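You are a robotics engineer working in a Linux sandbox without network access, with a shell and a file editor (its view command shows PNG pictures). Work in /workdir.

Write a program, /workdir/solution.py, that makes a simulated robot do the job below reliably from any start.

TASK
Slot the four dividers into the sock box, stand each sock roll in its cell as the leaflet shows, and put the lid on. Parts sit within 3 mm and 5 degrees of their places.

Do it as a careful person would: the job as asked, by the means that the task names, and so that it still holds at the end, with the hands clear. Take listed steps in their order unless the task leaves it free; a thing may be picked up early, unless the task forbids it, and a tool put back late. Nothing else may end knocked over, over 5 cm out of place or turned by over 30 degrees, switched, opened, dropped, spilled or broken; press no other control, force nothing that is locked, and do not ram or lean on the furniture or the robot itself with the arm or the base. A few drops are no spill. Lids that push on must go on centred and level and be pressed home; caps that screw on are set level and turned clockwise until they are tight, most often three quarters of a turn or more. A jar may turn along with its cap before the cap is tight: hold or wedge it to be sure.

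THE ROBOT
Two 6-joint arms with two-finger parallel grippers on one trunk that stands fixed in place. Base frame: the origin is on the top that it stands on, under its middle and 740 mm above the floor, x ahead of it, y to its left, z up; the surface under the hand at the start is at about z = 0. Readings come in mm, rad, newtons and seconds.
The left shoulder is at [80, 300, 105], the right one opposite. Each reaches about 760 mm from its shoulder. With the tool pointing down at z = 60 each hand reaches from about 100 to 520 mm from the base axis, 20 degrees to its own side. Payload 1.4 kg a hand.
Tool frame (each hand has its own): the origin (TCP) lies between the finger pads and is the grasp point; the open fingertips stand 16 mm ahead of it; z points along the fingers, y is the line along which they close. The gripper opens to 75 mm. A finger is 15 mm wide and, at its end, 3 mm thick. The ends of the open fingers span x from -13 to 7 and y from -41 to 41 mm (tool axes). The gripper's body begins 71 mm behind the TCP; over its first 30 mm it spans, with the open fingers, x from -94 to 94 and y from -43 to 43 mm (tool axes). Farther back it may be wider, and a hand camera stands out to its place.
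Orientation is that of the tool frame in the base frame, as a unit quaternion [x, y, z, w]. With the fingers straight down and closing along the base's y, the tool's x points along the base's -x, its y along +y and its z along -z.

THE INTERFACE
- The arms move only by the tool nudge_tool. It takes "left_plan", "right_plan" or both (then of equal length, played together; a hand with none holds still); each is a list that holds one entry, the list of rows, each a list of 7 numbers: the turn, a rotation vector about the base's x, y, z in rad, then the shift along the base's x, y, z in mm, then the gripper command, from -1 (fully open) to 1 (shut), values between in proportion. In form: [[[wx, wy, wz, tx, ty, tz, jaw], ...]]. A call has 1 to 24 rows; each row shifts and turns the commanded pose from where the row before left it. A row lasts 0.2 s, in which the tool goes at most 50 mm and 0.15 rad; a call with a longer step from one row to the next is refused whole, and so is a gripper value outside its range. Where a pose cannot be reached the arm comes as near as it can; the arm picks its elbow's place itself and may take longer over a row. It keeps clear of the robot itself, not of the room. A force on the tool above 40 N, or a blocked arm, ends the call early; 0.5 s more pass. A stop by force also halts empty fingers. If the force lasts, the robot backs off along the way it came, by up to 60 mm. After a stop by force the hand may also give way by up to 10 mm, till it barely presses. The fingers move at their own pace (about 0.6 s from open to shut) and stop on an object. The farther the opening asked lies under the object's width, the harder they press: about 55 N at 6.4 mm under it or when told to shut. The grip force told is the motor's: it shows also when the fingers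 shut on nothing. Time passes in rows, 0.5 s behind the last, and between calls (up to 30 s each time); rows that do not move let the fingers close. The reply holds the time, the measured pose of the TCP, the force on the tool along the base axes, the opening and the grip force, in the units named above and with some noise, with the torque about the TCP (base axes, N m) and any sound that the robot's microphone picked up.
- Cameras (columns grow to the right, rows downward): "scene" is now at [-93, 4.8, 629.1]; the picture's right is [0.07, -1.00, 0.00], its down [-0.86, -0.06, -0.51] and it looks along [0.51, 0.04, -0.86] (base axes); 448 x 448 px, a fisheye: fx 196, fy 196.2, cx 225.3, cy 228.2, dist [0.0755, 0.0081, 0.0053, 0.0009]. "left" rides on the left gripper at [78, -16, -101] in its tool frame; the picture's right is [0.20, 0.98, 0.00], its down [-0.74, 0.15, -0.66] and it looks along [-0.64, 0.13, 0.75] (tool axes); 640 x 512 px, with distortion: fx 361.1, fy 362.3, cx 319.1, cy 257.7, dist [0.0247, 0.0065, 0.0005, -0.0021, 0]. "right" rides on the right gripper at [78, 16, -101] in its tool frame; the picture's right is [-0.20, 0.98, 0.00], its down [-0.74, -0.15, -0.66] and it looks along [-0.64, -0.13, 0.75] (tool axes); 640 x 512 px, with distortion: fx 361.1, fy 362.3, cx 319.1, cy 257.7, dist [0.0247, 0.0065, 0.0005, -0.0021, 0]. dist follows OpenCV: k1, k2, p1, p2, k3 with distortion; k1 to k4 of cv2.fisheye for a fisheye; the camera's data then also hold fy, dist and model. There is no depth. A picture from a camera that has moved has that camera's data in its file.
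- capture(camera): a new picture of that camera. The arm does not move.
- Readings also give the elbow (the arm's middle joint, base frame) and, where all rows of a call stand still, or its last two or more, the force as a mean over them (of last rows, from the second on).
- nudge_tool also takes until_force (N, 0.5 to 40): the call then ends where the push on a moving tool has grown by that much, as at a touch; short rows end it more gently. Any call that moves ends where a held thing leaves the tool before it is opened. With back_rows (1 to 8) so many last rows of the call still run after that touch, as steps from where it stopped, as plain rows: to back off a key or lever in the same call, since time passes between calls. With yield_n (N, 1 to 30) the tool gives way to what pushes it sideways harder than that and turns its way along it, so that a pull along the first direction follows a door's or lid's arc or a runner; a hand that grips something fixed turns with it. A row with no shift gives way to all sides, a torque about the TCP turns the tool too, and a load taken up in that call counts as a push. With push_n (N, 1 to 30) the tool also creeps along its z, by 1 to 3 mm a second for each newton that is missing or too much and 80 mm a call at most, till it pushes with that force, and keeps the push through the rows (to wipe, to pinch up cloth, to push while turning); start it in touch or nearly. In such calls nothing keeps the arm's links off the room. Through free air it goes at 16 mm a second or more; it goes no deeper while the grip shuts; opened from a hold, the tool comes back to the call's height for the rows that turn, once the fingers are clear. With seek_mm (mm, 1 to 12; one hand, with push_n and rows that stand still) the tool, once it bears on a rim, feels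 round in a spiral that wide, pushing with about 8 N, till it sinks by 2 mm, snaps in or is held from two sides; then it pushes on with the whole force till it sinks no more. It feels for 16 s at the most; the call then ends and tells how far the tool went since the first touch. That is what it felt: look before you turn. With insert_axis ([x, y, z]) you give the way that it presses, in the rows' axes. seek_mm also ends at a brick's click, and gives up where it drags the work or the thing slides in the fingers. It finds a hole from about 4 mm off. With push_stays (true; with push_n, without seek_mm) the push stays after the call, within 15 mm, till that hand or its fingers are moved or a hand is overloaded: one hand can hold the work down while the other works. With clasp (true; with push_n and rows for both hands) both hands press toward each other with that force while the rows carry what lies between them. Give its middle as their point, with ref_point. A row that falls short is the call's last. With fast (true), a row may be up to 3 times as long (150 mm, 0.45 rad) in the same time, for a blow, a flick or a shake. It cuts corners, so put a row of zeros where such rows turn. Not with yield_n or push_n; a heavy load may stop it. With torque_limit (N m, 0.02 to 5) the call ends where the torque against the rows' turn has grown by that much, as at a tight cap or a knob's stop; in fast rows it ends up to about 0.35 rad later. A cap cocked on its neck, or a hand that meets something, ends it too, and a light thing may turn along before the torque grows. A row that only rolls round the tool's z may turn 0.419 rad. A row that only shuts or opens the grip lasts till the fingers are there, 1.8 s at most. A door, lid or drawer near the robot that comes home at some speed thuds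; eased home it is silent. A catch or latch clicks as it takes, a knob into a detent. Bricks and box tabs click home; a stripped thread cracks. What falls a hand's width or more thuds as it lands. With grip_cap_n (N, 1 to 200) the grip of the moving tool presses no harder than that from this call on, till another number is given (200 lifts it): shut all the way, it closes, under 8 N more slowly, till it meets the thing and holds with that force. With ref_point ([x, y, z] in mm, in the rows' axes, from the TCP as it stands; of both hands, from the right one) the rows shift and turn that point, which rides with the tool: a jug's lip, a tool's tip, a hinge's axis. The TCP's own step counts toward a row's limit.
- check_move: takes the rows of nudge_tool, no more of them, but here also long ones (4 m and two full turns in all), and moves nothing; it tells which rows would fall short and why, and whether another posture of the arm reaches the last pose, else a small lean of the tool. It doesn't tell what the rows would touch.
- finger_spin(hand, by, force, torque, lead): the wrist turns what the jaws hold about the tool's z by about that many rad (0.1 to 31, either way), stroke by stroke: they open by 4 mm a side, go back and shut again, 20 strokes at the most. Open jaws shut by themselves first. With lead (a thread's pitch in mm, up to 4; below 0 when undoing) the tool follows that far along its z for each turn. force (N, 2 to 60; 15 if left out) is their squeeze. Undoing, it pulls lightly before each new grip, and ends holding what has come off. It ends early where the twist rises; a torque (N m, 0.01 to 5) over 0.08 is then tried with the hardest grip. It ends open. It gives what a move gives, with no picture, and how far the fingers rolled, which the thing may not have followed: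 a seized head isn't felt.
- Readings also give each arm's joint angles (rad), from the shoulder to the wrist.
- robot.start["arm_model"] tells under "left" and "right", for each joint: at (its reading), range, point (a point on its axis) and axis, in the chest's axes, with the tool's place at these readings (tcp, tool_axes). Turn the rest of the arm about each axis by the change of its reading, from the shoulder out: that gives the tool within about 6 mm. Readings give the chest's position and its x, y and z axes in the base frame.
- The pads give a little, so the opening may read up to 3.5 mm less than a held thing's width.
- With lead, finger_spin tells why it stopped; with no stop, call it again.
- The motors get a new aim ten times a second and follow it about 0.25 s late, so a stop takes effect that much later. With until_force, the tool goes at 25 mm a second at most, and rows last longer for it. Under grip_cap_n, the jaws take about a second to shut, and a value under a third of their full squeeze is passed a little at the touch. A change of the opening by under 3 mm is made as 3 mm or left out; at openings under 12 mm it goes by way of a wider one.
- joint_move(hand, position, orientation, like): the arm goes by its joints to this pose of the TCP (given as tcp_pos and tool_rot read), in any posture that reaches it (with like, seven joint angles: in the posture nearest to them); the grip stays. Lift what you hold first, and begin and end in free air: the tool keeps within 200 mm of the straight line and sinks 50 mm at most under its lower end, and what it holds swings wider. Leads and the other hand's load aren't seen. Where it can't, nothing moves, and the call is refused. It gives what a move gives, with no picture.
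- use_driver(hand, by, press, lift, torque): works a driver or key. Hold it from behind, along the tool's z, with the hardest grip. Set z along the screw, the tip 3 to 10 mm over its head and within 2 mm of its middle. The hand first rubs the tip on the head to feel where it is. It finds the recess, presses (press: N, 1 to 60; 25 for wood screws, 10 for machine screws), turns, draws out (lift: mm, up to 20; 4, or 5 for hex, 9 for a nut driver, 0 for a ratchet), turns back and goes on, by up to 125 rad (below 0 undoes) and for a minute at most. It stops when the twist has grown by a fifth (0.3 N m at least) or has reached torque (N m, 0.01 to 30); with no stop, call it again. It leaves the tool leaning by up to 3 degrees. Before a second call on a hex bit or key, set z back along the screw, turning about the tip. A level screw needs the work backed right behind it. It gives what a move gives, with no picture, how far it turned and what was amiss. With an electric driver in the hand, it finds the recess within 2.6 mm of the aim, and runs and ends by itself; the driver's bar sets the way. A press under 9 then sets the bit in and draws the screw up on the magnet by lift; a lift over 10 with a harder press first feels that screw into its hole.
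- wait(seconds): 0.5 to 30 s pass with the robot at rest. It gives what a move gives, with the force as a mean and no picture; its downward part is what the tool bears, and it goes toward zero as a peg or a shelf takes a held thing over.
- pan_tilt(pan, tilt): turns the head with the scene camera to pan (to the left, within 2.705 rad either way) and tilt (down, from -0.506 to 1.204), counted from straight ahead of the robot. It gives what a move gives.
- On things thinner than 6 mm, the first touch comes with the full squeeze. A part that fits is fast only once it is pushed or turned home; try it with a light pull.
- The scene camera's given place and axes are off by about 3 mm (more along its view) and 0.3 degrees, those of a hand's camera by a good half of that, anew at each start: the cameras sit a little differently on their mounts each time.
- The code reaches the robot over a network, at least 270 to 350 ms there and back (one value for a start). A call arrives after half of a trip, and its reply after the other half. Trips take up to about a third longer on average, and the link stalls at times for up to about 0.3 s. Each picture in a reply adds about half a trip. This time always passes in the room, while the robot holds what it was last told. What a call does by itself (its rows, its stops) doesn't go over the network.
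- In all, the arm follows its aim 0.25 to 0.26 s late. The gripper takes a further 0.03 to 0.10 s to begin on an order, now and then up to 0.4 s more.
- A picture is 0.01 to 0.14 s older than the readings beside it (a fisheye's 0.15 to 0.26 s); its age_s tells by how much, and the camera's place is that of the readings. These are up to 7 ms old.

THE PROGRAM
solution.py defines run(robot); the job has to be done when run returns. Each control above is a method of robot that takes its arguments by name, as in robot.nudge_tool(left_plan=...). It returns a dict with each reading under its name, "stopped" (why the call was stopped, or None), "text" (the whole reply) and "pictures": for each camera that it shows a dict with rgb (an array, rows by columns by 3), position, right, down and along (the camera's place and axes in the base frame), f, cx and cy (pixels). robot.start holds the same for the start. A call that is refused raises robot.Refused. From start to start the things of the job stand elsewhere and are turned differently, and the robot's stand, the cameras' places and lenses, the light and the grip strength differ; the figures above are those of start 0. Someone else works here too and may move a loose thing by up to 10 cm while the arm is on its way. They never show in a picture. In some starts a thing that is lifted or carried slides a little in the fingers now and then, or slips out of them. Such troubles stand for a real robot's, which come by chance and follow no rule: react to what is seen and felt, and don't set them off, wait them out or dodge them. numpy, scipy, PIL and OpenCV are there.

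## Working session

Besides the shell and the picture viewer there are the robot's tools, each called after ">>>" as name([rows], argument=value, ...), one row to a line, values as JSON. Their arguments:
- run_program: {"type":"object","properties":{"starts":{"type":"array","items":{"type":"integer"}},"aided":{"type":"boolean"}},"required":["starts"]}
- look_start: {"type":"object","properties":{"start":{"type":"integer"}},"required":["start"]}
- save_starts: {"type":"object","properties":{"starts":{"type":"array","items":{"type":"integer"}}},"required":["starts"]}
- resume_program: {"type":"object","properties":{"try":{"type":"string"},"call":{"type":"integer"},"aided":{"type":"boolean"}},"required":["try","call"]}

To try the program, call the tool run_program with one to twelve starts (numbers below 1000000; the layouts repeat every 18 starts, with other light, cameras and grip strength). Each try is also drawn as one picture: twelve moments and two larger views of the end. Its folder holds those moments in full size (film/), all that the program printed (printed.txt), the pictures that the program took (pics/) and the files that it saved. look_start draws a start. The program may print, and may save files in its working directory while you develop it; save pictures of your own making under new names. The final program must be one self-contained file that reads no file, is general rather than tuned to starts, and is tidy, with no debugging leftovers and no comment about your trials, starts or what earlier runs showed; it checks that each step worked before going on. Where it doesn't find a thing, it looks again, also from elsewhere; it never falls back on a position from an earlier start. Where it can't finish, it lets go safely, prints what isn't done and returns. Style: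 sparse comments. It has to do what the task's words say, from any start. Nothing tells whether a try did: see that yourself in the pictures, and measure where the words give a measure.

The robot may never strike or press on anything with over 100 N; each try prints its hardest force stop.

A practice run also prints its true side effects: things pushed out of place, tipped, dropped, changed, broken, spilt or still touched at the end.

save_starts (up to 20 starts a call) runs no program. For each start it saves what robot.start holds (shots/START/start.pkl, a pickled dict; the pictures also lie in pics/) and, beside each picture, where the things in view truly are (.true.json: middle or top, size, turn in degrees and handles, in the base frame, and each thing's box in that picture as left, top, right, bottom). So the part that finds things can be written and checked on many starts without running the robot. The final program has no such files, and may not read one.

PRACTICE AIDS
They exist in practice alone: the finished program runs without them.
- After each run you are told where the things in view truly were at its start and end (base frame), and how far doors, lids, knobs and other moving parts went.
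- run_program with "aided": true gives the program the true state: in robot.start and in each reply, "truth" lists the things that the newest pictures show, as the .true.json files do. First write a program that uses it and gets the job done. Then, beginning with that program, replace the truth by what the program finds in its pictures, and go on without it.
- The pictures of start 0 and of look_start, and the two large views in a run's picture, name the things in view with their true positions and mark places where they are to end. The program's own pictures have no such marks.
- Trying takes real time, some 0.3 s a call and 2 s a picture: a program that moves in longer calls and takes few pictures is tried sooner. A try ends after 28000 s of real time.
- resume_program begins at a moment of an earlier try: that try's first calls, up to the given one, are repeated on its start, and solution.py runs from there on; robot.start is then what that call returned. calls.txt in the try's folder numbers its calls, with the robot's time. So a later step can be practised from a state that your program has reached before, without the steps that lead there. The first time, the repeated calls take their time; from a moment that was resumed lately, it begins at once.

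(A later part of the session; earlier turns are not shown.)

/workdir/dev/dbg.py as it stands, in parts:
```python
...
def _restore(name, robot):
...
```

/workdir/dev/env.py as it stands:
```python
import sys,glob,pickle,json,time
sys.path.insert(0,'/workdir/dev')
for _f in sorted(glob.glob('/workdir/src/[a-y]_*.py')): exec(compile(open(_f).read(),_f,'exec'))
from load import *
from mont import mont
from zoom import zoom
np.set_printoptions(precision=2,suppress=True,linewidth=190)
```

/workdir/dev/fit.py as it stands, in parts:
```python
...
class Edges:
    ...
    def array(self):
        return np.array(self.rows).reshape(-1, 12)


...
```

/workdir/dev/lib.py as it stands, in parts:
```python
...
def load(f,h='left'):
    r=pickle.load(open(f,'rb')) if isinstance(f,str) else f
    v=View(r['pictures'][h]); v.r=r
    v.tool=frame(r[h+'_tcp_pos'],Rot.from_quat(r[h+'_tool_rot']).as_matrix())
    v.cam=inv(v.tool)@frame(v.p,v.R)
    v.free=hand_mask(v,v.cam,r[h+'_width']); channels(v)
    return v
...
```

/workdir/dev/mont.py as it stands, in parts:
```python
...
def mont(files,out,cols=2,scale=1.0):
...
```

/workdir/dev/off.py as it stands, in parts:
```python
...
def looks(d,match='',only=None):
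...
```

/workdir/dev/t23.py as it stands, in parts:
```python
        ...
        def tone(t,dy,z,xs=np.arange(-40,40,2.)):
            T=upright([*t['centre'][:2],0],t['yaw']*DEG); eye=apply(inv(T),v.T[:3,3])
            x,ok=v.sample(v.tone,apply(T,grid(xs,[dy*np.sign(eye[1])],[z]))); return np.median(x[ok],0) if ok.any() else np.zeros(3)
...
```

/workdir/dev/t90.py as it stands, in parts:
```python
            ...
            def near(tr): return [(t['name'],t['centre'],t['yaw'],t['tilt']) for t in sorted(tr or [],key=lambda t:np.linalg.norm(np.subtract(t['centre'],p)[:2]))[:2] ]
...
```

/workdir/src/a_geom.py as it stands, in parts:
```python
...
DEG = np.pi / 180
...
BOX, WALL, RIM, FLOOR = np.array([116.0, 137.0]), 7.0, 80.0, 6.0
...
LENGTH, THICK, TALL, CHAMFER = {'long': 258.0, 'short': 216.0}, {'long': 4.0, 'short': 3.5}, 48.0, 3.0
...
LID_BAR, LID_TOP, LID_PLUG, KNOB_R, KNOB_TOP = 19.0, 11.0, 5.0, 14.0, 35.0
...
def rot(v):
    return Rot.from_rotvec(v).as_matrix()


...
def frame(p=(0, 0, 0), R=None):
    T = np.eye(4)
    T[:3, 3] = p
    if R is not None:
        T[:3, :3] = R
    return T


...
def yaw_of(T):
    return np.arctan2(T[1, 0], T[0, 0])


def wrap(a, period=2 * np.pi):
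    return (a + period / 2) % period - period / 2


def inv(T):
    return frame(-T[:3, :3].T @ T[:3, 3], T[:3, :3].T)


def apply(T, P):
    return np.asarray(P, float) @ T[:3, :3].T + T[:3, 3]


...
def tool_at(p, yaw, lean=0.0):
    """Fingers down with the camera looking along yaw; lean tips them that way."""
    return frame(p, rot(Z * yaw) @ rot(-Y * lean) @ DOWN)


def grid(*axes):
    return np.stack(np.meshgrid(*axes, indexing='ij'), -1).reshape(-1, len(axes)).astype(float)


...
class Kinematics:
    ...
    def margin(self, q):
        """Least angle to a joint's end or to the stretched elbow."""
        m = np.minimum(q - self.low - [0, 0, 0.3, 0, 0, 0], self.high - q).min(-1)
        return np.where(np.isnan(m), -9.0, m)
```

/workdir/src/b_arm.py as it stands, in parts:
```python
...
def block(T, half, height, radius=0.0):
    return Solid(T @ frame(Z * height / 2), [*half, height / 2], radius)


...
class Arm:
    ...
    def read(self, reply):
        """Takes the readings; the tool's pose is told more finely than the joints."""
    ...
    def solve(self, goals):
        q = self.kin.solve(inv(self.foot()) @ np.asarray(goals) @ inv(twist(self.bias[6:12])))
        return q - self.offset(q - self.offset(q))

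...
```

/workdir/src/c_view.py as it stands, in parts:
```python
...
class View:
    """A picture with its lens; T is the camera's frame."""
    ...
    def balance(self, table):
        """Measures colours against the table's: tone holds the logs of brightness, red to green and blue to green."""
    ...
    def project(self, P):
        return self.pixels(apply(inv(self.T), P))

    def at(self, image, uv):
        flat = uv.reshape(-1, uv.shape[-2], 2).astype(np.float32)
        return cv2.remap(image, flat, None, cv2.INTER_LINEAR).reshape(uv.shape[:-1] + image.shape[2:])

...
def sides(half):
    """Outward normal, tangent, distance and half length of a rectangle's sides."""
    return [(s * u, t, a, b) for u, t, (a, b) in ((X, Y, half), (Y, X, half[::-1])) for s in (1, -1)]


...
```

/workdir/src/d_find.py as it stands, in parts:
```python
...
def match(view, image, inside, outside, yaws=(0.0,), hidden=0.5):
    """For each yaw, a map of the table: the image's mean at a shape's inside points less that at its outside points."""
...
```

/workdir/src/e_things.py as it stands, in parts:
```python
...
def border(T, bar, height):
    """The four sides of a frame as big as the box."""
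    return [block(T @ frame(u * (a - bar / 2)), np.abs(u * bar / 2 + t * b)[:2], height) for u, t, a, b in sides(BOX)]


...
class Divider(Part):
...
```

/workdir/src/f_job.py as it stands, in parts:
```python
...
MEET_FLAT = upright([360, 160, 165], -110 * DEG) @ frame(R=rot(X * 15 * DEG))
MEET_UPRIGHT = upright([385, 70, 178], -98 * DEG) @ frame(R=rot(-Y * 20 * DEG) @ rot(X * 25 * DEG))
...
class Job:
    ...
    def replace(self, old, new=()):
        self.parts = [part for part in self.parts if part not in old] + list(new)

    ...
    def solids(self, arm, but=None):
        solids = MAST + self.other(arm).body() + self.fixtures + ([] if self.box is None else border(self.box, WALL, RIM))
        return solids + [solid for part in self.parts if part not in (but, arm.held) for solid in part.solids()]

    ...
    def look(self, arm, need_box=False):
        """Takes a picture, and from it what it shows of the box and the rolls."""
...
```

```bash
cd /workdir && for s in 160 161 162 163 164 165 166 168; do echo "== $s"; grep -h "DROP\|TRACE\|TROUBLE" runs/050_start$s/log.txt | sed 's/attempt:[0-9]*\///; s/Trouble//; s/cpu.*//' | cut -c1-250 | head -14; done
```

```text
== 160
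DROP 41 long divider slot:1410 w 0.0 step 34 [481.  179.6 193.7]
TROUBLE 41 ('forced drop') assemble:1669/slot:1410/show_end:1399/travel:1073/travel:449/follow:370
TRACE 52 long divider from [481.1 179.6   0. ] 26 to [481.1 179.6  24. ] yaw 26.4 tilt 0.0 true [([524.0, 311.0, 52.0], -152.0, 96), ([614.0, 425.0, 6.0], -132.0, 80)] 
TROUBLE 52 ('the long divider has slipped out and is not seen') assemble:1662/trace:1643
TRACE 63 long divider from [481.1 179.6   0. ] 26 to [481.1 179.6  24. ] yaw 26.4 tilt 0.0 true [([524.0, 311.0, 52.0], -152.0, 96), ([614.0, 425.0, 6.0], -132.0, 80)] 
TROUBLE 63 ('the long divider has slipped out and is not seen') assemble:1662/trace:1643
TRACE 74 long divider from [481.1 179.6   0. ] 26 to [481.1 179.6  24. ] yaw 26.4 tilt 0.0 true [([524.0, 311.0, 52.0], -152.0, 96), ([614.0, 425.0, 6.0], -132.0, 80)] 
TROUBLE 74 ('the long divider has slipped out and is not seen') assemble:1662/trace:1643
TRACE 85 long divider from [481.1 179.6   0. ] 26 to [481.1 179.6  24. ] yaw 26.4 tilt 0.0 true [([524.0, 311.0, 52.0], -152.0, 96), ([614.0, 425.0, 6.0], -132.0, 80)] 
TROUBLE 85 ('the long divider has slipped out and is not seen') assemble:1662/trace:1643
TRACE 96 long divider from [481.1 179.6   0. ] 26 to [481.1 179.6  24. ] yaw 26.4 tilt 0.0 true [([524.0, 311.0, 52.0], -152.0, 96), ([614.0, 425.0, 6.0], -132.0, 80)] 
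TROUBLE 96 ('the long divider has slipped out and is not seen') assemble:1662/trace:1643
== 161
DROP 42 long divider slot:1410 w 0.0 step 5 [377.3 468.4  95.1]
TROUBLE 42 ('forced drop') assemble:1669/slot:1410/show_end:1399/travel:1073/travel:449/follow:370
TRACE 51 long divider from [377.2 468.4   0. ] 11 to [377.2 468.4  24. ] yaw 11.3 tilt 0.0 true [([261.0, 581.0, 32.0], -90.0, 4), ([359.0, 498.0, 28.0], -147.0, 32)] 
TROUBLE 51 ('the long divider has slipped out and is not seen') assemble:1662/trace:1643
TRACE 61 long divider from [377.2 468.4   0. ] 11 to [377.2 468.4  24. ] yaw 11.3 tilt 0.0 true [([261.0, 581.0, 32.0], -90.0, 4), ([359.0, 498.0, 28.0], -147.0, 32)] 
TROUBLE 61 ('the long divider has slipped out and is not seen') assemble:1662/trace:1643
TROUBLE 126 ('no grasp on the long divider') assemble:1660/take:1269
TROUBLE 140 ('no grasp on the long divider') assemble:1660/take:1269
TROUBLE 153 ('the long divider was not found') assemble:1659
TROUBLE 166 ('the long divider was not found') assemble:1659
TROUBLE 181 ('the long divider is not where it was') assemble:1660/take:1265/locate:1247
TROUBLE 196 ('the long divider was not found') assemble:1659
== 162
DROP 35 long divider slot:1410 w 0.0 step 16 [385.6 463.5 127.1]
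TROUBLE 35 ('forced drop') assemble:1669/slot:1410/show_end:1399/travel:1073/travel:449/follow:370
TRACE 45 long divider from [385.6 463.5   0. ] 43 to [376.  538.5  48.7] yaw 63.5 tilt 83.3 true [([338.0, 564.0, 2.0], -93.0, 90), ([382.0, 533.0, 49.0], -117.0, 83)] 
TROUBLE 145 ('the long divider is not where it was') assemble:1660/take:1265/locate:1247
TROUBLE 159 ('the long divider was not found') assemble:1659
TROUBLE 172 ('the long divider was not found') assemble:1659
TROUBLE 185 ('the long divider was not found') assemble:1659
TROUBLE 198 ('the long divider was not found') assemble:1659
TROUBLE 211 ('the long divider was not found') assemble:1659
== 163
DROP 33 long divider slot:1410 w 0.0 step 5 [329.5 374.6  90.4]
TROUBLE 33 ('forced drop') assemble:1669/slot:1410/show_end:1399/travel:1073/travel:449/follow:370
TRACE 44 long divider from [329.6 374.6   0. ] 69 to [297.  394.   25.4] yaw 79.4 tilt 83.5 true [([345.0, 431.0, 18.0], -93.0, 46), ([289.0, 391.0, 27.0], -101.0, 86)] 
TROUBLE 78 ('the long divider is not in the fingers') assemble:1666/stand_up:1487/take_lying:1459/close:1289
TRACE 89 long divider from [318.1 391.8  23.1] -101 to [294.5 396.4  24.2] yaw -101.0 tilt 87.4 true [([348.0, 430.0, 2.0], -92.0, 90), ([304.0, 389.0, 31.0], -104.0, 22)] 
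TROUBLE 89 ('the long divider has slipped out and is not seen') assemble:1662/trace:1643
TROUBLE 100 ('the long divider was not found') assemble:1659
TROUBLE 111 ('the long divider was not found') assemble:1659
TROUBLE 122 ('the long divider was not found') assemble:1659
== 164
DROP 38 long divider slot:1413 w 0.0 step 10 [363.3 282.2  96.6]
TROUBLE 38 ('forced drop') assemble:1669/slot:1413/travel:1073/travel:449/follow:370
TRACE 49 long divider from [363.5 282.2   0. ] 74 to [329.5 267.6  45. ] yaw 65.7 tilt 93.0 true [([329.0, 642.0, 24.0], -87.0, 0), ([325.0, 266.0, 46.0], -115.0, 97)] 
DROP 208 short divider slot:1410 w 0.0 step 21 [328.4 263.7 137.9]
TROUBLE 208 ('forced drop') assemble:1669/slot:1410/show_end:1399/travel:1073/travel:449/follow:370
TRACE 219 short divider from [328.4 263.7   0. ] 1 to [328.4 263.7  24. ] yaw 1.2 tilt 0.0 true [([323.0, 325.0, 56.0], -151.0, 90), ([228.0, 590.0, 32.0], -90.0, 0)] 
TROUBLE 219 ('the short divider has slipped out and is not seen') assemble:1662/trace:1643
TRACE 230 short divider from [328.4 263.7   0. ] 1 to [324.  326.6  55.9] yaw 29.7 tilt 94.1 true [([323.0, 325.0, 56.0], -151.0, 90), ([228.0, 590.0, 32.0], -90.0, 0)] 
== 165
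DROP 37 long divider slot:1408/lift:1313 w 0.0 step 7 [349.1 469.2  85.7]
TROUBLE 37 ('forced drop') assemble:1669/slot:1408/lift:1313/rise:424/follow:370
TRACE 47 long divider from [349.2 469.4   0. ] 81 to [358.3 472.6  24.6] yaw 80.6 tilt 1.1 true [([169.0, 473.0, 24.0], -90.0, 0), ([351.0, 471.0, 24.0], -99.0, 0)] 
DROP 158 short divider slot:1410 w 0.0 step 21 [331.5 324.  145.7]
TROUBLE 158 ('forced drop') assemble:1669/slot:1410/show_end:1399/travel:1073/travel:449/follow:370
TRACE 169 short divider from [331.5 324.    0. ] 34 to [331.5 324.   24. ] yaw 34.1 tilt 0.0 true [([335.0, 402.0, 19.0], -140.0, 116), ([228.0, 490.0, 32.0], -90.0, 0)] 
TROUBLE 169 ('the short divider has slipped out and is not seen') assemble:1662/trace:1643
TRACE 179 short divider from [331.5 324.    0. ] 34 to [331.5 324.   24. ] yaw 34.1 tilt 0.0 true [([335.0, 402.0, 19.0], -140.0, 116), ([228.0, 490.0, 32.0], -90.0, 0)] 
TROUBLE 179 ('the short divider has slipped out and is not seen') assemble:1662/trace:1643
TRACE 190 short divider from [331.5 324.    0. ] 34 to [331.5 324.   24. ] yaw 34.1 tilt 0.0 true [([335.0, 402.0, 19.0], -140.0, 116), ([228.0, 490.0, 32.0], -90.0, 0)] 
TROUBLE 190 ('the short divider has slipped out and is not seen') assemble:1662/trace:1643
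TRACE 201 short divider from [331.5 324.    0. ] 34 to [340.9 404.6  18.2] yaw 39.9 tilt 115.3 true [([335.0, 402.0, 19.0], -140.0, 116), ([228.0, 490.0, 32.0], -90.0, 0)] 
TROUBLE 238 ('the short divider is not in the fingers') assemble:1666/stand_up:1487/take_lying:1459/close:1289
TRACE 249 short divider from [326.3 420.5  29.4] -140 to [340.5 404.4  18.6] yaw -140.5 tilt 116.5 true [([332.0, 399.0, 24.0], -140.0, 180), ([228.0, 490.0, 32.0], -90.0, 0)] 
== 166
DROP 41 long divider slot:1410 w 0.0 step 33 [395.6 541.6 128.2]
TROUBLE 41 ('forced drop') assemble:1669/slot:1410/show_end:1399/travel:1073/travel:449/follow:370
TRACE 51 long divider from [395.6 541.6   0. ] 85 to [395.6 541.6  24. ] yaw 85.3 tilt 0.0 true [([351.0, 619.0, 24.0], -94.0, 0), ([317.0, 609.0, 24.0], -88.0, 0)] 
TROUBLE 51 ('the long divider has slipped out and is not seen') assemble:1662/trace:1643
TRACE 61 long divider from [395.6 541.6   0. ] 85 to [395.6 541.6  24. ] yaw 85.3 tilt 0.0 true [([351.0, 619.0, 24.0], -94.0, 0), ([317.0, 609.0, 24.0], -88.0, 0)] 
TROUBLE 61 ('the long divider has slipped out and is not seen') assemble:1662/trace:1643
TRACE 71 long divider from [395.6 541.6   0. ] 85 to [460.  639.7   1.9] yaw -69.4 tilt 118.3 true [([351.0, 619.0, 24.0], -94.0, 0), ([317.0, 609.0, 24.0], -88.0, 0)] 
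TROUBLE 108 ('the long divider is not in the fingers') assemble:1666/stand_up:1487/take_lying:1459/close:1289
TRACE 120 long divider from [443.6 635.5  23.2] -71 to [457.5 640.6   4.3] yaw -71.0 tilt 141.8 true [([351.0, 619.0, 24.0], -94.0, 0), ([317.0, 609.0, 24.0], -88.0, 0)] 
TROUBLE 120 ('the long divider has slipped out and is not seen') assemble:1662/trace:1643
DROP 245 short divider slot:1410 w 0.0 step 19 [242.4 100.5 102. ]
TROUBLE 245 ('forced drop') assemble:1669/slot:1410/show_end:1399/travel:1073/travel:449/follow:370
TRACE 256 short divider from [242.2 100.4   0. ] -48 to [242.2 100.4  24. ] yaw -48.1 tilt 0.0 true [([284.0, 85.0, 24.0], 171.0, 165), ([228.0, 590.0, 32.0], -90.0, 0)] 
TROUBLE 256 ('the short divider has slipped out and is not seen') assemble:1662/trace:1643
== 168
DROP 39 long divider slot:1408/lift:1313 w 0.0 step 12 [352.4 575.9  84.2]
TROUBLE 39 ('forced drop') assemble:1669/slot:1408/lift:1313/rise:424/follow:370
TRACE 49 long divider from [352.4 576.    0. ] 86 to [360.  578.   24.6] yaw 85.4 tilt 1.1 true [([169.0, 593.0, 24.0], -90.0, 0), ([355.0, 567.0, 24.0], -95.0, 0)] 
DROP 158 short divider slot:1410 w 0.0 step 25 [303.5 491.5 117.9]
TROUBLE 158 ('forced drop') assemble:1669/slot:1410/show_end:1399/travel:1073/travel:449/follow:370
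TRACE 167 short divider from [303.4 491.5   0. ] 57 to [295.3 548.4  19.2] yaw 59.5 tilt 85.0 true [([289.0, 536.0, 23.0], -121.0, 85), ([226.0, 590.0, 32.0], -90.0, 6)] 
```

```bash
cd /workdir && cat dev/mont.py dev/t106.py; for s in 160 161 163 165 166; do grep -h "landings" runs/050_start$s/log.txt | awk '{print $1}' | tr '\n' ' '; echo; done
```

```text
import cv2,glob,numpy as np,sys
def mont(files,out,cols=2,scale=1.0):
    ims=[cv2.imread(x) if isinstance(x,str) else x for x in files]
    H=max(i.shape[0] for i in ims); W=max(i.shape[1] for i in ims)
    o=[]
    for f,i in zip(files,ims):
        c=np.zeros((H,W,3),np.uint8); c[:i.shape[0],:i.shape[1]]=i
        c=cv2.resize(c,None,fx=scale,fy=scale,interpolation=cv2.INTER_AREA if scale<1 else cv2.INTER_CUBIC)
        if isinstance(f,str): cv2.putText(c,f.split('/')[-1][:-4],(3,c.shape[0]-5),0,0.45,(0,255,255),1)
        o.append(c)
    while len(o)%cols: o.append(np.zeros_like(o[0]))
    cv2.imwrite(out,np.vstack([np.hstack(o[i:i+cols]) for i in range(0,len(o),cols)]))
if __name__=='__main__':
    mont(sys.argv[4:],sys.argv[1],int(sys.argv[2]),float(sys.argv[3]))
exec(open('/workdir/dev/off.py').read())
def mkv(d):
    v=View.__new__(View); v.__dict__.update(d); return v
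job,S=_restore('runs/044_start139/dbg/trouble_084.pkl_',None)
_F=Fit.__init__; FITS=[]
def rec(f,*a,**k): _F(f,*a,**k); FITS.append(f)
Fit.__init__=rec
for f in sorted(glob.glob('/tmp/ld_*'))[int(sys.argv[1])::2]:
    tag,name,T,origin,box,tb,V,true=pickle.load(open(f,'rb')); V=[mkv(v) for v in V]
    if len(sys.argv)>2 and true['tilt']<20: continue
    job.view=lambda *a,**k: V.pop(0); job.box=box
    part=Divider(name,T); part.fallen=T; part.origin=origin; FITS.clear()
    t0=time.process_time(); r=job.landings(job.left,part)
    print(tag,name,'slip',T[:2,3].round(),round(yaw_of(T)/DEG),'true',true['centre'],true['yaw'],true['tilt'],'off',tb and (box[:2,3]-tb[0][:2]).round(),'n',len(r),r and (apply(r[0],Z*24).round(),round(r[0][2,2],1)),'cpu %.0f'%(time.process_time()-t0))
    F=[(a.hits+b.hits,round(float(a.share),2),(round(float(b.share),2),[int(f.hit[f.edges[:,10]==1.5].sum()) for f in (a,b) if f.hits]),a.T) for a,b in zip(FITS[1::3][48:],FITS[2::3][48:]) if abs(a.T[2,1])>.87]
    seen=[]
    for h,s,s2,B in sorted(F,key=lambda f:-f[0] if true['tilt']>20 else -sum(f[2][1])):
        if any(np.abs(B-o)[:3,3].max()<8 and np.abs(B-o)[:3,:3].max()<.3 for o in seen): continue
        seen.append(B)
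        print('     ','*' if r and B is r[0] else ' ',h,s,s2,apply(B,Z*24).round(),'yaw %.0f tilt %.0f pitch %.0f up'%(yaw_of(B)/DEG,np.arccos(min(1,B[2,2]))/DEG,np.arcsin(B[2,0])/DEG),B[:2,2].round(1))
        if len(seen)>=(2 if true['tilt']>20 else 0): break
50 52 61 63 72 74 83 85 94 96 
49 51 59 61 
42 44 87 89 
45 47 167 169 177 179 188 190 199 201 247 249 
49 51 59 61 69 71 118 120 254 256 265 267 
```

```bash
cd /workdir && R=runs/050_start; python3 dev/mont.py /tmp/m.png 4 0.62 ${R}160/dbg/050.jpg ${R}160/dbg/052.jpg ${R}161/dbg/049.jpg ${R}161/dbg/051.jpg ${R}163/dbg/087.jpg ${R}163/dbg/089.jpg ${R}165/dbg/167.jpg ${R}165/dbg/169.jpg ${R}166/dbg/049.jpg ${R}166/dbg/051.jpg ${R}166/dbg/254.jpg ${R}166/dbg/256.jpg
```

```text
(no output)
```

View /tmp/m.png

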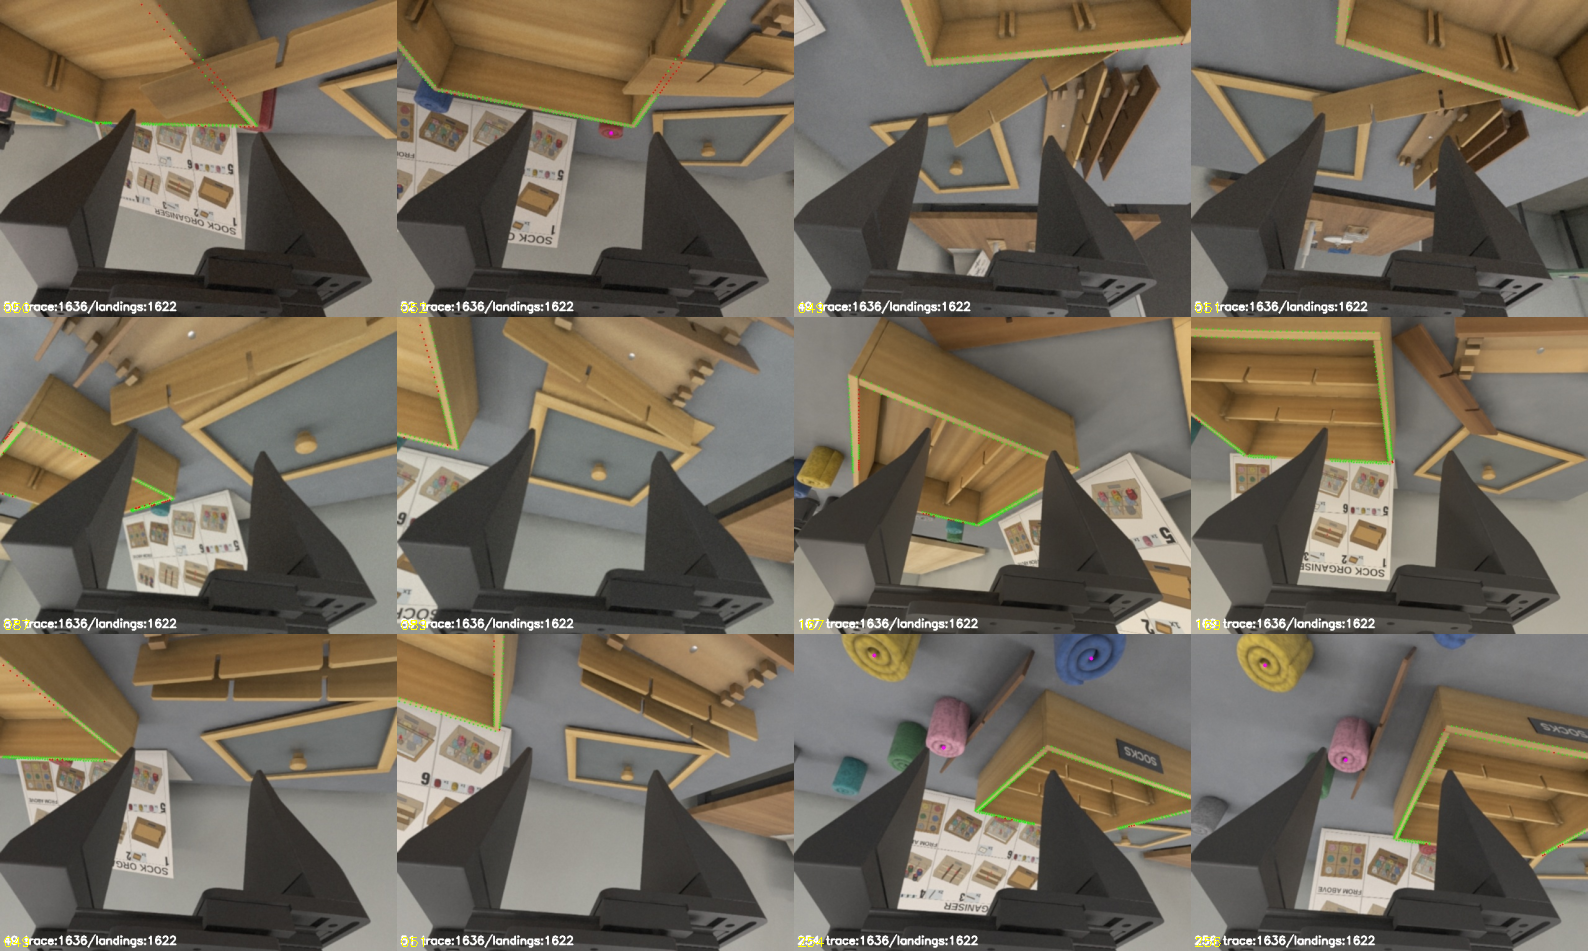

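```bash
cd /workdir && grep -l "ld_" dev/*.py; cat dev/t105.py; ls /tmp/ld_* | wc -l; cat > dev/t113.py <<'EOF'
exec(open('/workdir/dev/off.py').read())
job,S=_restore('runs/044_start139/dbg/trouble_084.pkl_',None)
L,R=job.arms
for kind in ('long','short'):
    half=LENGTH[kind]/2
    G=frame([half - 12, 0, TALL / 2], rot(-Y * np.pi / 2) @ rot(Z * np.pi)); ready=G@frame([30,0,-60])
    for name,M in (('flat',MEET_FLAT),('upr',MEET_UPRIGHT@frame(Z*24))):
      for snap in (0,90,180,270):
        out=[]
        for x in (-10,-60,-half+10):
          for yaw in (0,np.pi):
            # middle frame rolled by snap; tool vertical
            mid=frame(R=rot(X*snap*DEG))@frame(-Z*24)
            hold=inv(tool_at([x,0,0],yaw)@frame([2,0,-14]))@mid
            rolls=np.arange(-180,180,4)
            opt=np.array([M@frame(R=rot(X*r*DEG))@frame(-Z*24) for r in rolls])
            q=L.solve(opt@inv(hold)); m=np.min([L.kin.margin(q)]+[R.kin.margin(R.solve(opt@e)) for e in (ready,G)],0)
            k=m.argmax(); out.append('%4d:%5.2f'%((rolls[k]-snap+180)%360-180,m[k]))
        print(kind,name,snap,*out)
    print(R.solve([MEET_UPRIGHT@G])/DEG)
EOF
python3 dev/t113.py
```

```text
dev/t100.py
dev/t101.py
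dev/t102.py
dev/t106.py
dev/t74.py
__name__='x'
exec(open('/workdir/dev/t104.py').read())
print(ev(MEET_FLAT,'flat',True)); print(ev(MEET_UPRIGHT,'up',True))
25
long flat 0    4: 0.26    4: 0.26    4: 0.26    4: 0.26    4: 0.26    4: 0.26
long flat 90   -2: 0.21   -2: 0.21   -2: 0.21   -2: 0.20   -2: 0.21    2: 0.19
long flat 180   60: 0.23   60: 0.23   60: 0.23   60: 0.23   60: 0.23   64: 0.27
long flat 270   26: 0.29   26: 0.29   26: 0.29   26: 0.29   26: 0.29   26: 0.29
long upr 0   24: 0.48  -12: 0.21   24: 0.48   -8: 0.33   24: 0.48   -4: 0.47
long upr 90  -26:-0.21  -30:-0.20  -26:-0.21  -30:-0.16  -30:-0.17  -30:-0.14
long upr 180   64: 0.45   68: 0.18   52: 0.44   12: 0.17   40: 0.44   20: 0.31
long upr 270   62: 0.47  -14: 0.22   50: 0.47  -10: 0.34   38: 0.46   -2: 0.45
[[ 26.59  -9.52 111.11  20.47  39.32 -51.38]]
short flat 0    4: 0.33    4: 0.33    4: 0.33    4: 0.33    4: 0.33    8: 0.33
short flat 90   -2: 0.21   -2: 0.21   -2: 0.21   -2: 0.20   -2: 0.21    2: 0.19
short flat 180   60: 0.23   60: 0.23   60: 0.23   60: 0.23   60: 0.23   64: 0.26
short flat 270   22: 0.35   22: 0.35   22: 0.35   22: 0.35   22: 0.35   22: 0.35
short upr 0   24: 0.52  -12: 0.21   24: 0.52   -8: 0.33   24: 0.52   -4: 0.43
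short upr 90  -22:-0.19  -26:-0.12  -26:-0.12  -26:-0.12  -26:-0.12  -26:-0.12
short upr 180   60: 0.49   68: 0.18   48: 0.49   16: 0.17   40: 0.49   20: 0.25
short upr 270   58: 0.51  -14: 0.22   46: 0.51  -10: 0.34   38: 0.51   -6: 0.44
[[ 29.64  -7.29 111.28  16.18  41.92 -48.92]]
```

```bash
cd /workdir && cat dev/t100.py; cat > dev/t114.py <<'EOF'
exec(open('/workdir/dev/off.py').read())
# data set of pairs of views after a drop: /tmp/fd_*.pkl
import os
for d in sys.argv[1:]:
    L=[x for x in looks(d,'landings')]
    for (n1,_,j1,a1),(n2,_,j2,a2) in zip(L[::2],L[1::2]):
        P=[p for p in j1.parts if p.fallen is not None and isinstance(p,Divider)]
        if not P: continue
        V=[j1.look(a1),j2.look(a2)]
        tr=[t for t in j1.truth+j2.truth if 'divider' in t['name']]; tr=list({tuple(t['centre']):t for t in tr}.values())
        tb=[(np.array(t['centre']),t['yaw']) for t in j1.truth+j2.truth if t['name']=='sock box']
        tag=d.split('/')[-1]+'_%03d'%n1
        keep=lambda v:{k:x for k,x in v.__dict__.items() if k not in ('rolls','channels','tone','wood','light','bare')}|dict(table=np.median(v.rgb[...,1]/np.maximum(v.light,1e-6)*0+1),)
        S=[]
        for v in V:
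            r,g,b=np.exp(v.tone[...,0]+v.tone[...,1]*2/3-v.tone[...,2]/3),np.exp(v.tone[...,0]-v.tone[...,1]/3-v.tone[...,2]/3),np.exp(v.tone[...,0]-v.tone[...,1]/3+v.tone[...,2]*2/3)
            k=keep(v); k['table']=np.median((v.rgb/np.stack([r,g,b],-1)).reshape(-1,3),0); k['rgb']=k['rgb'].astype(np.float16); S.append(k)
        pickle.dump(dict(tag=tag,name=P[0].name,T=P[0].fallen,box=j1.box,tb=tb and tb[0],V=S,true=tr,others=[(p.name,p.T,p.seat is not None) for p in j1.parts if p is not P[0] and not isinstance(p,Roll)]),open('/tmp/fd_%s.pkl'%tag,'wb'))
        print(tag,P[0].name,[(t['name'][:5],t['centre'],t['yaw'],t['tilt']) for t in tr if t['tilt']>5])
EOF
python3 dev/t114.py runs/050_start16* runs/04[678]_* 2>&1 | cut -c1-200; df -h /tmp | tail -1
```

```text
exec(open('/workdir/dev/off.py').read())
import os
for d in sorted(sum((glob.glob('runs/%s'%a) for a in sys.argv[1:]),[])):
    L=list(looks(d,'landings')); last=None
    for (n,tag,job,arm),(n2,tag2,job2,arm2) in zip(L[::2],L[1::2]):
        part=[p for p in job.parts if getattr(p,'fallen',None) is not None][0]
        if isinstance(part,Lid): continue
        true=min([t for t in job2.truth if part.name+' divider' in t['name']],key=lambda t:np.linalg.norm(np.subtract(t['centre'],part.fallen[:3,3])[:2])-100*(t['tilt']>20))
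        if true==last: continue
        last=true; V=[job.look(arm),job2.look(arm2)]
        for v in V:
            for k in ('rolls','rgb','bare','light'): v.__dict__.pop(k,None)
        box=[t['centre'] for t in job2.truth if t['name'].endswith('box')]
        pickle.dump((d[5:].replace('start','')+'_%d'%n,part.name,part.fallen,part.origin,job2.box,box,[v.__dict__ for v in V],true),open('/tmp/ld_%s_%03d.pkl'%(d[5:].replace('start',''),n),'wb'))
050_start160_050 long [('long ', [524.0, 311.0, 52.0], -152.0, 96), ('long ', [614.0, 425.0, 6.0], -132.0, 80)]
050_start160_061 long [('long ', [524.0, 311.0, 52.0], -152.0, 96), ('long ', [614.0, 425.0, 6.0], -132.0, 80)]
050_start160_072 long [('long ', [524.0, 311.0, 52.0], -152.0, 96), ('long ', [614.0, 425.0, 6.0], -132.0, 80)]
050_start160_083 long [('long ', [524.0, 311.0, 52.0], -152.0, 96), ('long ', [614.0, 425.0, 6.0], -132.0, 80)]
050_start160_094 long [('long ', [524.0, 311.0, 52.0], -152.0, 96), ('long ', [614.0, 425.0, 6.0], -132.0, 80)]
050_start161_049 long [('long ', [359.0, 498.0, 28.0], -147.0, 32)]
050_start161_059 long [('long ', [359.0, 498.0, 28.0], -147.0, 32)]
050_start162_043 long [('long ', [338.0, 564.0, 2.0], -93.0, 90), ('long ', [382.0, 533.0, 49.0], -117.0, 83)]
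050_start163_042 long [('long ', [345.0, 431.0, 18.0], -93.0, 46), ('long ', [289.0, 391.0, 27.0], -101.0, 86)]
050_start163_087 long [('long ', [348.0, 430.0, 2.0], -92.0, 90), ('long ', [304.0, 389.0, 31.0], -104.0, 22)]
050_start164_047 long [('long ', [325.0, 266.0, 46.0], -115.0, 97)]
050_start164_217 short [('short', [323.0, 325.0, 56.0], -151.0, 90)]
050_start164_228 short [('short', [323.0, 325.0, 56.0], -151.0, 90)]
050_start165_045 long []
050_start165_167 short [('short', [335.0, 402.0, 19.0], -140.0, 116)]
050_start165_177 short [('short', [335.0, 402.0, 19.0], -140.0, 116)]
050_start165_188 short [('short', [335.0, 402.0, 19.0], -140.0, 116)]
050_start165_199 short [('short', [335.0, 402.0, 19.0], -140.0, 116)]
050_start165_247 short [('short', [332.0, 399.0, 24.0], -140.0, 180)]
050_start166_049 long []
050_start166_059 long []
050_start166_069 long []
050_start166_118 long []
050_start166_254 short [('short', [284.0, 85.0, 24.0], 171.0, 165)]
050_start166_265 short [('short', [284.0, 85.0, 24.0], 171.0, 165)]
050_start168_047 long []
050_start168_165 short [('short', [289.0, 536.0, 23.0], -121.0, 85), ('short', [226.0, 590.0, 32.0], -90.0, 6)]
046_start139_008 long [('long ', [333.0, 609.0, 6.0], -90.0, 80)]
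046_start139_040 long [('long ', [333.0, 609.0, 6.0], -90.0, 80)]
046_start139_066 long [('long ', [346.0, 606.0, 6.0], -96.0, 80)]
046_start139_093 long [('long ', [356.0, 603.0, 2.0], -101.0, 90)]
047_start139_008 long [('long ', [333.0, 609.0, 6.0], -90.0, 80)]
047_start139_047 long [('long ', [333.0, 609.0, 6.0], -90.0, 80)]
047_start139_076 long [('long ', [333.0, 609.0, 6.0], -90.0, 80)]
047_start139_105 long [('long ', [352.0, 606.0, 2.0], -96.0, 90)]
048_start143_008 short [('short', [159.0, 540.0, 9.0], -136.0, 93)]
048_start143_052 short [('short', [159.0, 544.0, 9.0], -136.0, 93)]
/dev/vda        252G   13G   70G  15% /
```

```bash
cd /workdir && cat > dev/fd.py <<'EOF'
exec(open('/workdir/dev/off.py').read())
def mkv(d):
    v=View.__new__(View); v.__dict__.update(d)
    if 'table' in d: v.rgb=v.rgb.astype(np.float32); v.balance(d['table'])
    return v
def cases(match=''):
    for f in sorted(glob.glob('/tmp/fd_*'))+sorted(glob.glob('/tmp/ld_*')):
        if not any(m in f for m in match.split(',')): continue
        c=pickle.load(open(f,'rb'))
        if not isinstance(c,dict):
            tag,name,T,origin,box,tb,V,true=c
            if tag[:3] in ('046','047','048'): continue
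            c=dict(tag=tag,name=name,T=T,box=box,tb=tb and (np.array(tb[0]),None),V=V,true=[true],others=[])
        c['V']=[mkv(v) for v in c['V']]
        c['off']=np.r_[c['box'][:2,3]-c['tb'][0][:2],0] if c['tb'] else np.zeros(3)
        c['true']=[t for t in c['true'] if c['name'] in t['name']]
        yield c
def desc(B): return '%s yaw %4.0f tilt %3.0f pitch %3.0f'%(apply(B,Z*24).round(),yaw_of(B)/DEG,np.arccos(np.clip(B[2,2],-1,1))/DEG,np.arcsin(B[2,0])/DEG)
def right(c,B,flip=False):
    tilt=np.arccos(np.clip(B[2,2],-1,1))/DEG
    for t in c['true']:
        d=apply(B,Z*24)-c['off']-t['centre']
        if np.linalg.norm(d)<16 and abs(wrap(yaw_of(B)/DEG-t['yaw'],180))<6 and min(abs(tilt-t['tilt']),abs(180-tilt-t['tilt']) if flip else 999)<18: return True
    return False
EOF
cat > dev/new.py <<'EOF'
def tumbled(p):
    """Frames of a divider for rows of its middle, yaw, pitch and roll."""
    return Rot.from_euler('ZYX', p[:, 3:]).as_matrix()

def likely_poses(views, kind, near, rng):
    half = np.array([LENGTH[kind], TALL]) / 2
    rim = np.r_[grid(np.linspace(-0.95, 0.95, 9), [-1, 1]), grid([-1, 1], [-0.5, 0.5])]
    points = np.r_[rim, grid(np.linspace(-0.9, 0.9, 4), [-0.6, 0.6])] * half
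    fields = []
    for view in views:
        g = cv2.Sobel(view.tone, -1, 1, 0) + 1j * cv2.Sobel(view.tone, -1, 0, 1)
        g = (g ** 2) @ W
        g = g / (np.abs(g) + G0 ** 2) * view.free
        fields.append(np.float32(np.dstack([g.real, g.imag])))

    def rate(p, blur):
        R, score = tumbled(p), 0
        P = p[:, None, :3] + points @ R[:, :, ::2].transpose(0, 2, 1)
        for view, field in zip(views, fields):
            uv = view.project(P)
            t = uv[:, [16, 17, 19, 21]] - uv[:, [0, 1, 18, 20]]
            t = (t @ [1, 1j])[:, [0, 1] * 9 + [2, 2, 3, 3]]
            g = view.at(cv2.GaussianBlur(field, (0, 0), blur), uv[:, :22]) @ [1, -1j]
            e = np.clip(-(g * t / t.conj()).real * max(blur / 1.3, 1) * 1.3, 0, 1)
            free = view.at(view.free, uv)
            e = e + HID * (1 - free[:, :22])
            score = score + np.sqrt(e[:, 0:18:2].mean(1) * e[:, 1:18:2].mean(1)) + WE * e[:, 18:].mean(1) - WW * ((1 - view.at(view.wood, uv[:, 22:])) * free[:, 22:]).mean(1)
        return score - np.maximum(-P[..., 2].min(1) - 3, 0) / 20 - np.linalg.norm(p[:, :2] - near[:2, 3], axis=1) / 1000

    N = 25000
    p = np.concatenate([np.c_[rng.normal(near[:2, 3], 70, (N, 2)), rng.uniform(0, 90, N), rng.normal([yaw_of(near), 0], [0.7, 0.08], (N, 2)), rng.uniform(0, np.pi, N)] for _ in range(NB)])
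    p = p[np.argsort(-np.concatenate([rate(b, 6) for b in np.split(p, NB)]))[:800]]
    for k, blur in enumerate(np.geomspace(6, 1.3, NR)):
        d = rng.normal(0, [3, 1, 1, 0.01, 0.01, 0.07], (len(p), 24000 // len(p), 6)) * blur * 0.8 * rng.uniform(0.2, 1.5, (len(p), 24000 // len(p), 1))
        d[:, 0] = 0
        d[..., :3] = d[..., :3] @ tumbled(p * [1, 1, 1, 1, 0, 0]).transpose(0, 2, 1)
        q = p[:, None] + d
        s = rate(q.reshape(-1, 6), blur).reshape(len(p), -1)
        p, s = q[np.arange(len(p)), s.argmax(1)], s.max(1)
        order = np.argsort(-s)
        p, s = p[order], s[order]
        R = tumbled(p)
        same = (np.linalg.norm(p[:, None, :3] - p[:, :3], axis=2) < 10) & (np.abs(R[:, :, 0] @ R[:, :, 0].T) > 0.997) & (np.abs(R[:, :, 2] @ R[:, :, 2].T) > 0.95)
        keep = np.flatnonzero(~np.tril(same, -1).any(1))[:max(int(800 * 0.75 ** k), 60)]
        p, s = p[keep], s[keep]
    return [frame(a[:3], R) for a, R in zip(p, tumbled(p))], s
W=np.array([1,2,2.]); G0=0.25; HID=0.25; WE=0.5; WW=1.0; NB=4; NR=12
EOF
cat > dev/t115.py <<'EOF'
exec(open('/workdir/dev/fd.py').read()); exec(open('/workdir/dev/new.py').read())
exec(sys.argv[3] if len(sys.argv)>3 else '')
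out=[]
for c in list(cases(sys.argv[2] if len(sys.argv)>2 else ''))[int(sys.argv[1])::2]:
    t0=time.process_time(); F,s=likely_poses(c['V'],c['name'],c['T'],np.random.default_rng(0))
    F=[T@frame(-Z*24) for T in F]; k=[i for i,T in enumerate(F) if right(c,T,True)]
    out.append('%s:%s'%(c['tag'].replace('_start','.')[1:],k[0] if k else '-'))
print(' '.join(out),'cpu %.0f'%(time.process_time()-t0))
EOF
export OMP_NUM_THREADS=1 OPENBLAS_NUM_THREADS=1; sed -i 's/for c in list(cases(\(.*\)))\[int(sys.argv\[1\])::2\]:/import itertools\nfor c in itertools.islice(cases(\1),int(sys.argv[1]),None,2):/' dev/t115.py; (python3 dev/t115.py 0 & python3 dev/t115.py 1; wait)
```

```text
46.139_008:0 46.139_066:0 47.139_008:0 47.139_076:0 48.143_008:0 50.160_050:- 50.160_072:- 50.160_094:- 50.161_059:6 50.163_042:6 50.164_047:0 50.164_228:27 50.165_167:1 50.165_188:0 50.165_247:1 50.166_059:27 50.166_118:0 50.166_265:- 50.168_165:0 42_125_78:30 42_125_272:34 42_126_150:27 42_127_56:1 42_127_251:0 42_128_156:0 42_128_337:2 42_130_76:20 42_130_281:- 43_133_42:0 43_135_52:0 44_139_92:0 cpu 4
46.139_040:0 46.139_093:0 47.139_047:0 47.139_105:0 48.143_052:0 50.160_061:- 50.160_083:- 50.161_049:8 50.162_043:0 50.163_087:2 50.164_217:8 50.165_045:0 50.165_177:8 50.165_199:6 50.166_049:6 50.166_069:21 50.166_254:- 50.168_047:0 42_125_57:18 42_125_178:13 42_126_54:18 42_126_279:1 42_127_152:- 42_128_55:14 42_128_250:0 42_130_44:5 42_130_178:6 43_132_51:14 43_134_44:- 43_136_47:51 44_143_326:0 cpu 4
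```

```bash
cd /workdir && ls runs | cut -c1-3 | uniq -c | tr '\n' ' '; python3 dev/t114.py runs/04[234]_* 2>&1 | cut -c1-100 | wc -l; mkdir -p /tmp/old_ld; mv /tmp/ld_* /tmp/old_ld/; cp -r /tmp/fd_* /workdir/old/ 2>/dev/null; ls /tmp/fd_* | wc -l
python3 - <<'EOF'
s=open('/workdir/dev/new.py').read()
s=s.replace("def likely_poses(views, kind, near, rng):","def likely_poses(views, kind, near, known, rng):")
s=s.replace("""        g = g / (np.abs(g) + G0 ** 2) * view.free
        fields.append(np.float32(np.dstack([g.real, g.imag])))
""","""        new = view.free.copy()
        for solid in known:
            for z in solid.half[2] * np.array([1, -1]):
                cv2.polylines(new, [view.project(apply(solid.T, apply(frame(Z*z), grid([-1,1],[-1,1],[0])[[0,1,3,2,0]]*solid.half)[:,None]*0+0)[:,0]).astype(np.int32)][:0], False, 0, 5)
                for uv in np.split(view.project(apply(solid.T, np.concatenate([np.linspace(u*a-t*b+z*Z,u*a+t*b+z*Z,10) for u,t,a,b in sides(solid.half[:2])]))),4):
                    cv2.polylines(new, [uv.round().astype(np.int32)], False, 0, TH)
        g = g / (np.abs(g) + G0 ** 2) * new
        fields.append(np.float32(np.dstack([g.real, g.imag])))
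""")
s=s.replace("rng.normal([yaw_of(near), 0], [0.7, 0.08], (N, 2))","rng.laplace([yaw_of(near), 0], [0.5, 0.1], (N, 2))")
s+="TH=5\n"
s=s.replace("                cv2.polylines(new, [view.project(apply(solid.T, apply(frame(Z*z), grid([-1,1],[-1,1],[0])[[0,1,3,2,0]]*solid.half)[:,None]*0+0)[:,0]).astype(np.int32)][:0], False, 0, 5)\n","")
open('/workdir/dev/new.py','w').write(s)
s=open('/workdir/dev/fd.py').read()
s=s.replace("        yield c\n","""        c['known']=border(c['box'],WALL,RIM)+[block(c['box'],BOX-WALL,FLOOR)]+[s for n,T,seated in c['others'] for s in (border(T,LID_BAR,LID_TOP) if n=='box' else Divider(n,T).solids())]
        yield c
""")
open('/workdir/dev/fd.py','w').write(s)
EOF
sed -i "s/c\['T'\],np.random/c['T'],c['known'],np.random/" dev/t115.py
export OMP_NUM_THREADS=1 OPENBLAS_NUM_THREADS=1; (python3 dev/t115.py 0 & python3 dev/t115.py 1; wait)
```

```text
      3 020       1 021       8 022       1 023       1 024      12 025       1 026       1 027       2 028       6 030       1 031       1 032       3 033       6 034       1 035      12 036      12 037       1 038       1 039       8 040       6 041       6 042       6 043      12 044       1 045       1 046       1 047       1 048      12 049       8 050 39
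76
42.125_057:1 42.125_178:25 42.125_283:0 42.125_305:0 42.126_150:21 42.127_056:0 42.127_251:0 42.128_156:2 42.128_337:0 42.130_076:26 42.130_281:1 42.130_303:0 43.132_051:0 43.133_053:0 43.133_075:0 43.134_044:- 43.134_066:- 43.134_088:- 43.136_047:18 44.143_326:0 46.139_040:0 46.139_093:1 47.139_047:0 47.139_105:0 48.143_052:0 50.160_061:- 50.160_083:- 50.161_049:0 50.162_043:0 50.163_087:0 50.164_217:0 50.165_045:0 50.165_177:0 50.165_199:8 50.166_049:0 50.166_069:22 50.166_254:0 50.168_047:0 cpu 4
42.125_078:33 42.125_272:9 42.125_294:0 42.126_054:0 42.126_279:0 42.127_152:39 42.128_055:0 42.128_250:0 42.130_044:2 42.130_178:14 42.130_292:9 42.130_314:0 43.133_042:0 43.133_064:0 43.133_086:0 43.134_055:- 43.134_077:- 43.135_052:0 44.139_092:0 46.139_008:0 46.139_066:0 47.139_008:0 47.139_076:0 48.143_008:0 50.160_050:- 50.160_072:- 50.160_094:- 50.161_059:12 50.163_042:3 50.164_047:0 50.164_228:0 50.165_167:3 50.165_188:0 50.165_247:1 50.166_059:23 50.166_118:0 50.166_265:0 50.168_165:0 cpu 4
```

```bash
cd /workdir && cat > dev/t116.py <<'EOF'
exec(open('/workdir/dev/fd.py').read()); exec(open('/workdir/dev/new.py').read())
ims=[]
for c in cases(sys.argv[1]):
    F,s=likely_poses(c['V'],c['name'],c['T'],c['known'],np.random.default_rng(0))
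    print(c['tag'],[(t['centre'],t['yaw'],t['tilt']) for t in c['true']],c['off'],s[:3],[desc(T@frame(-Z*24)) for T in F[:2]])
    for v in c['V']:
        im=(255*(np.clip(v.rgb[...,::-1],0,255)/255)**.8).astype(np.uint8).copy()
        for T,col in zip(F,[(0,0,255),(0,255,0),(255,0,0)]):
            cv2.polylines(im,[v.project(apply(T,np.array([[1,0,1],[1,0,-1],[-1,0,-1],[-1,0,1]])*[LENGTH[c['name']]/2,0,24])).astype(np.int32)],True,col,1)
        for t in c['true']: cv2.circle(im,tuple(int(x) for x in v.project(np.array(t['centre'])+c['off'])),4,(255,255,0),-1)
        ims.append(im[:330])
mont(ims,'/tmp/m.png',4,0.62)
EOF
python3 dev/t116.py 134_044,134_066,160_050,160_072
```

```text
043_start134_044 [([338.0, 477.0, 24.0], -84.0, 0), ([222.0, -26.0, 52.0], 63.0, 100)] [1.91 1.86 0.  ] [1.67 1.54 1.51] ['[333. 119.  39.] yaw -101 tilt  53 pitch   9', '[352.  98.  25.] yaw  -91 tilt  52 pitch   1']
043_start134_066 [([338.0, 477.0, 24.0], -84.0, 0), ([222.0, -26.0, 52.0], 63.0, 100)] [1.91 1.86 0.  ] [1.53 1.46 1.44] ['[349. 108.  34.] yaw  -98 tilt  48 pitch   9', '[343. 114.  43.] yaw -101 tilt  42 pitch  11']
050_start160_050 [([524.0, 311.0, 52.0], -152.0, 96), ([614.0, 425.0, 6.0], -132.0, 80)] [8.67 4.98 0.  ] [1.52 1.51 1.5 ] ['[514. 194.  55.] yaw   63 tilt 120 pitch  -5', '[510. 190.  56.] yaw   73 tilt 121 pitch   1']
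050_start160_072 [([524.0, 311.0, 52.0], -152.0, 96), ([614.0, 425.0, 6.0], -132.0, 80)] [8.67 4.98 0.  ] [1.57 1.51 1.51] ['[444. 219.  24.] yaw   49 tilt 136 pitch   4', '[431. 197.  18.] yaw   46 tilt 136 pitch   1']
```

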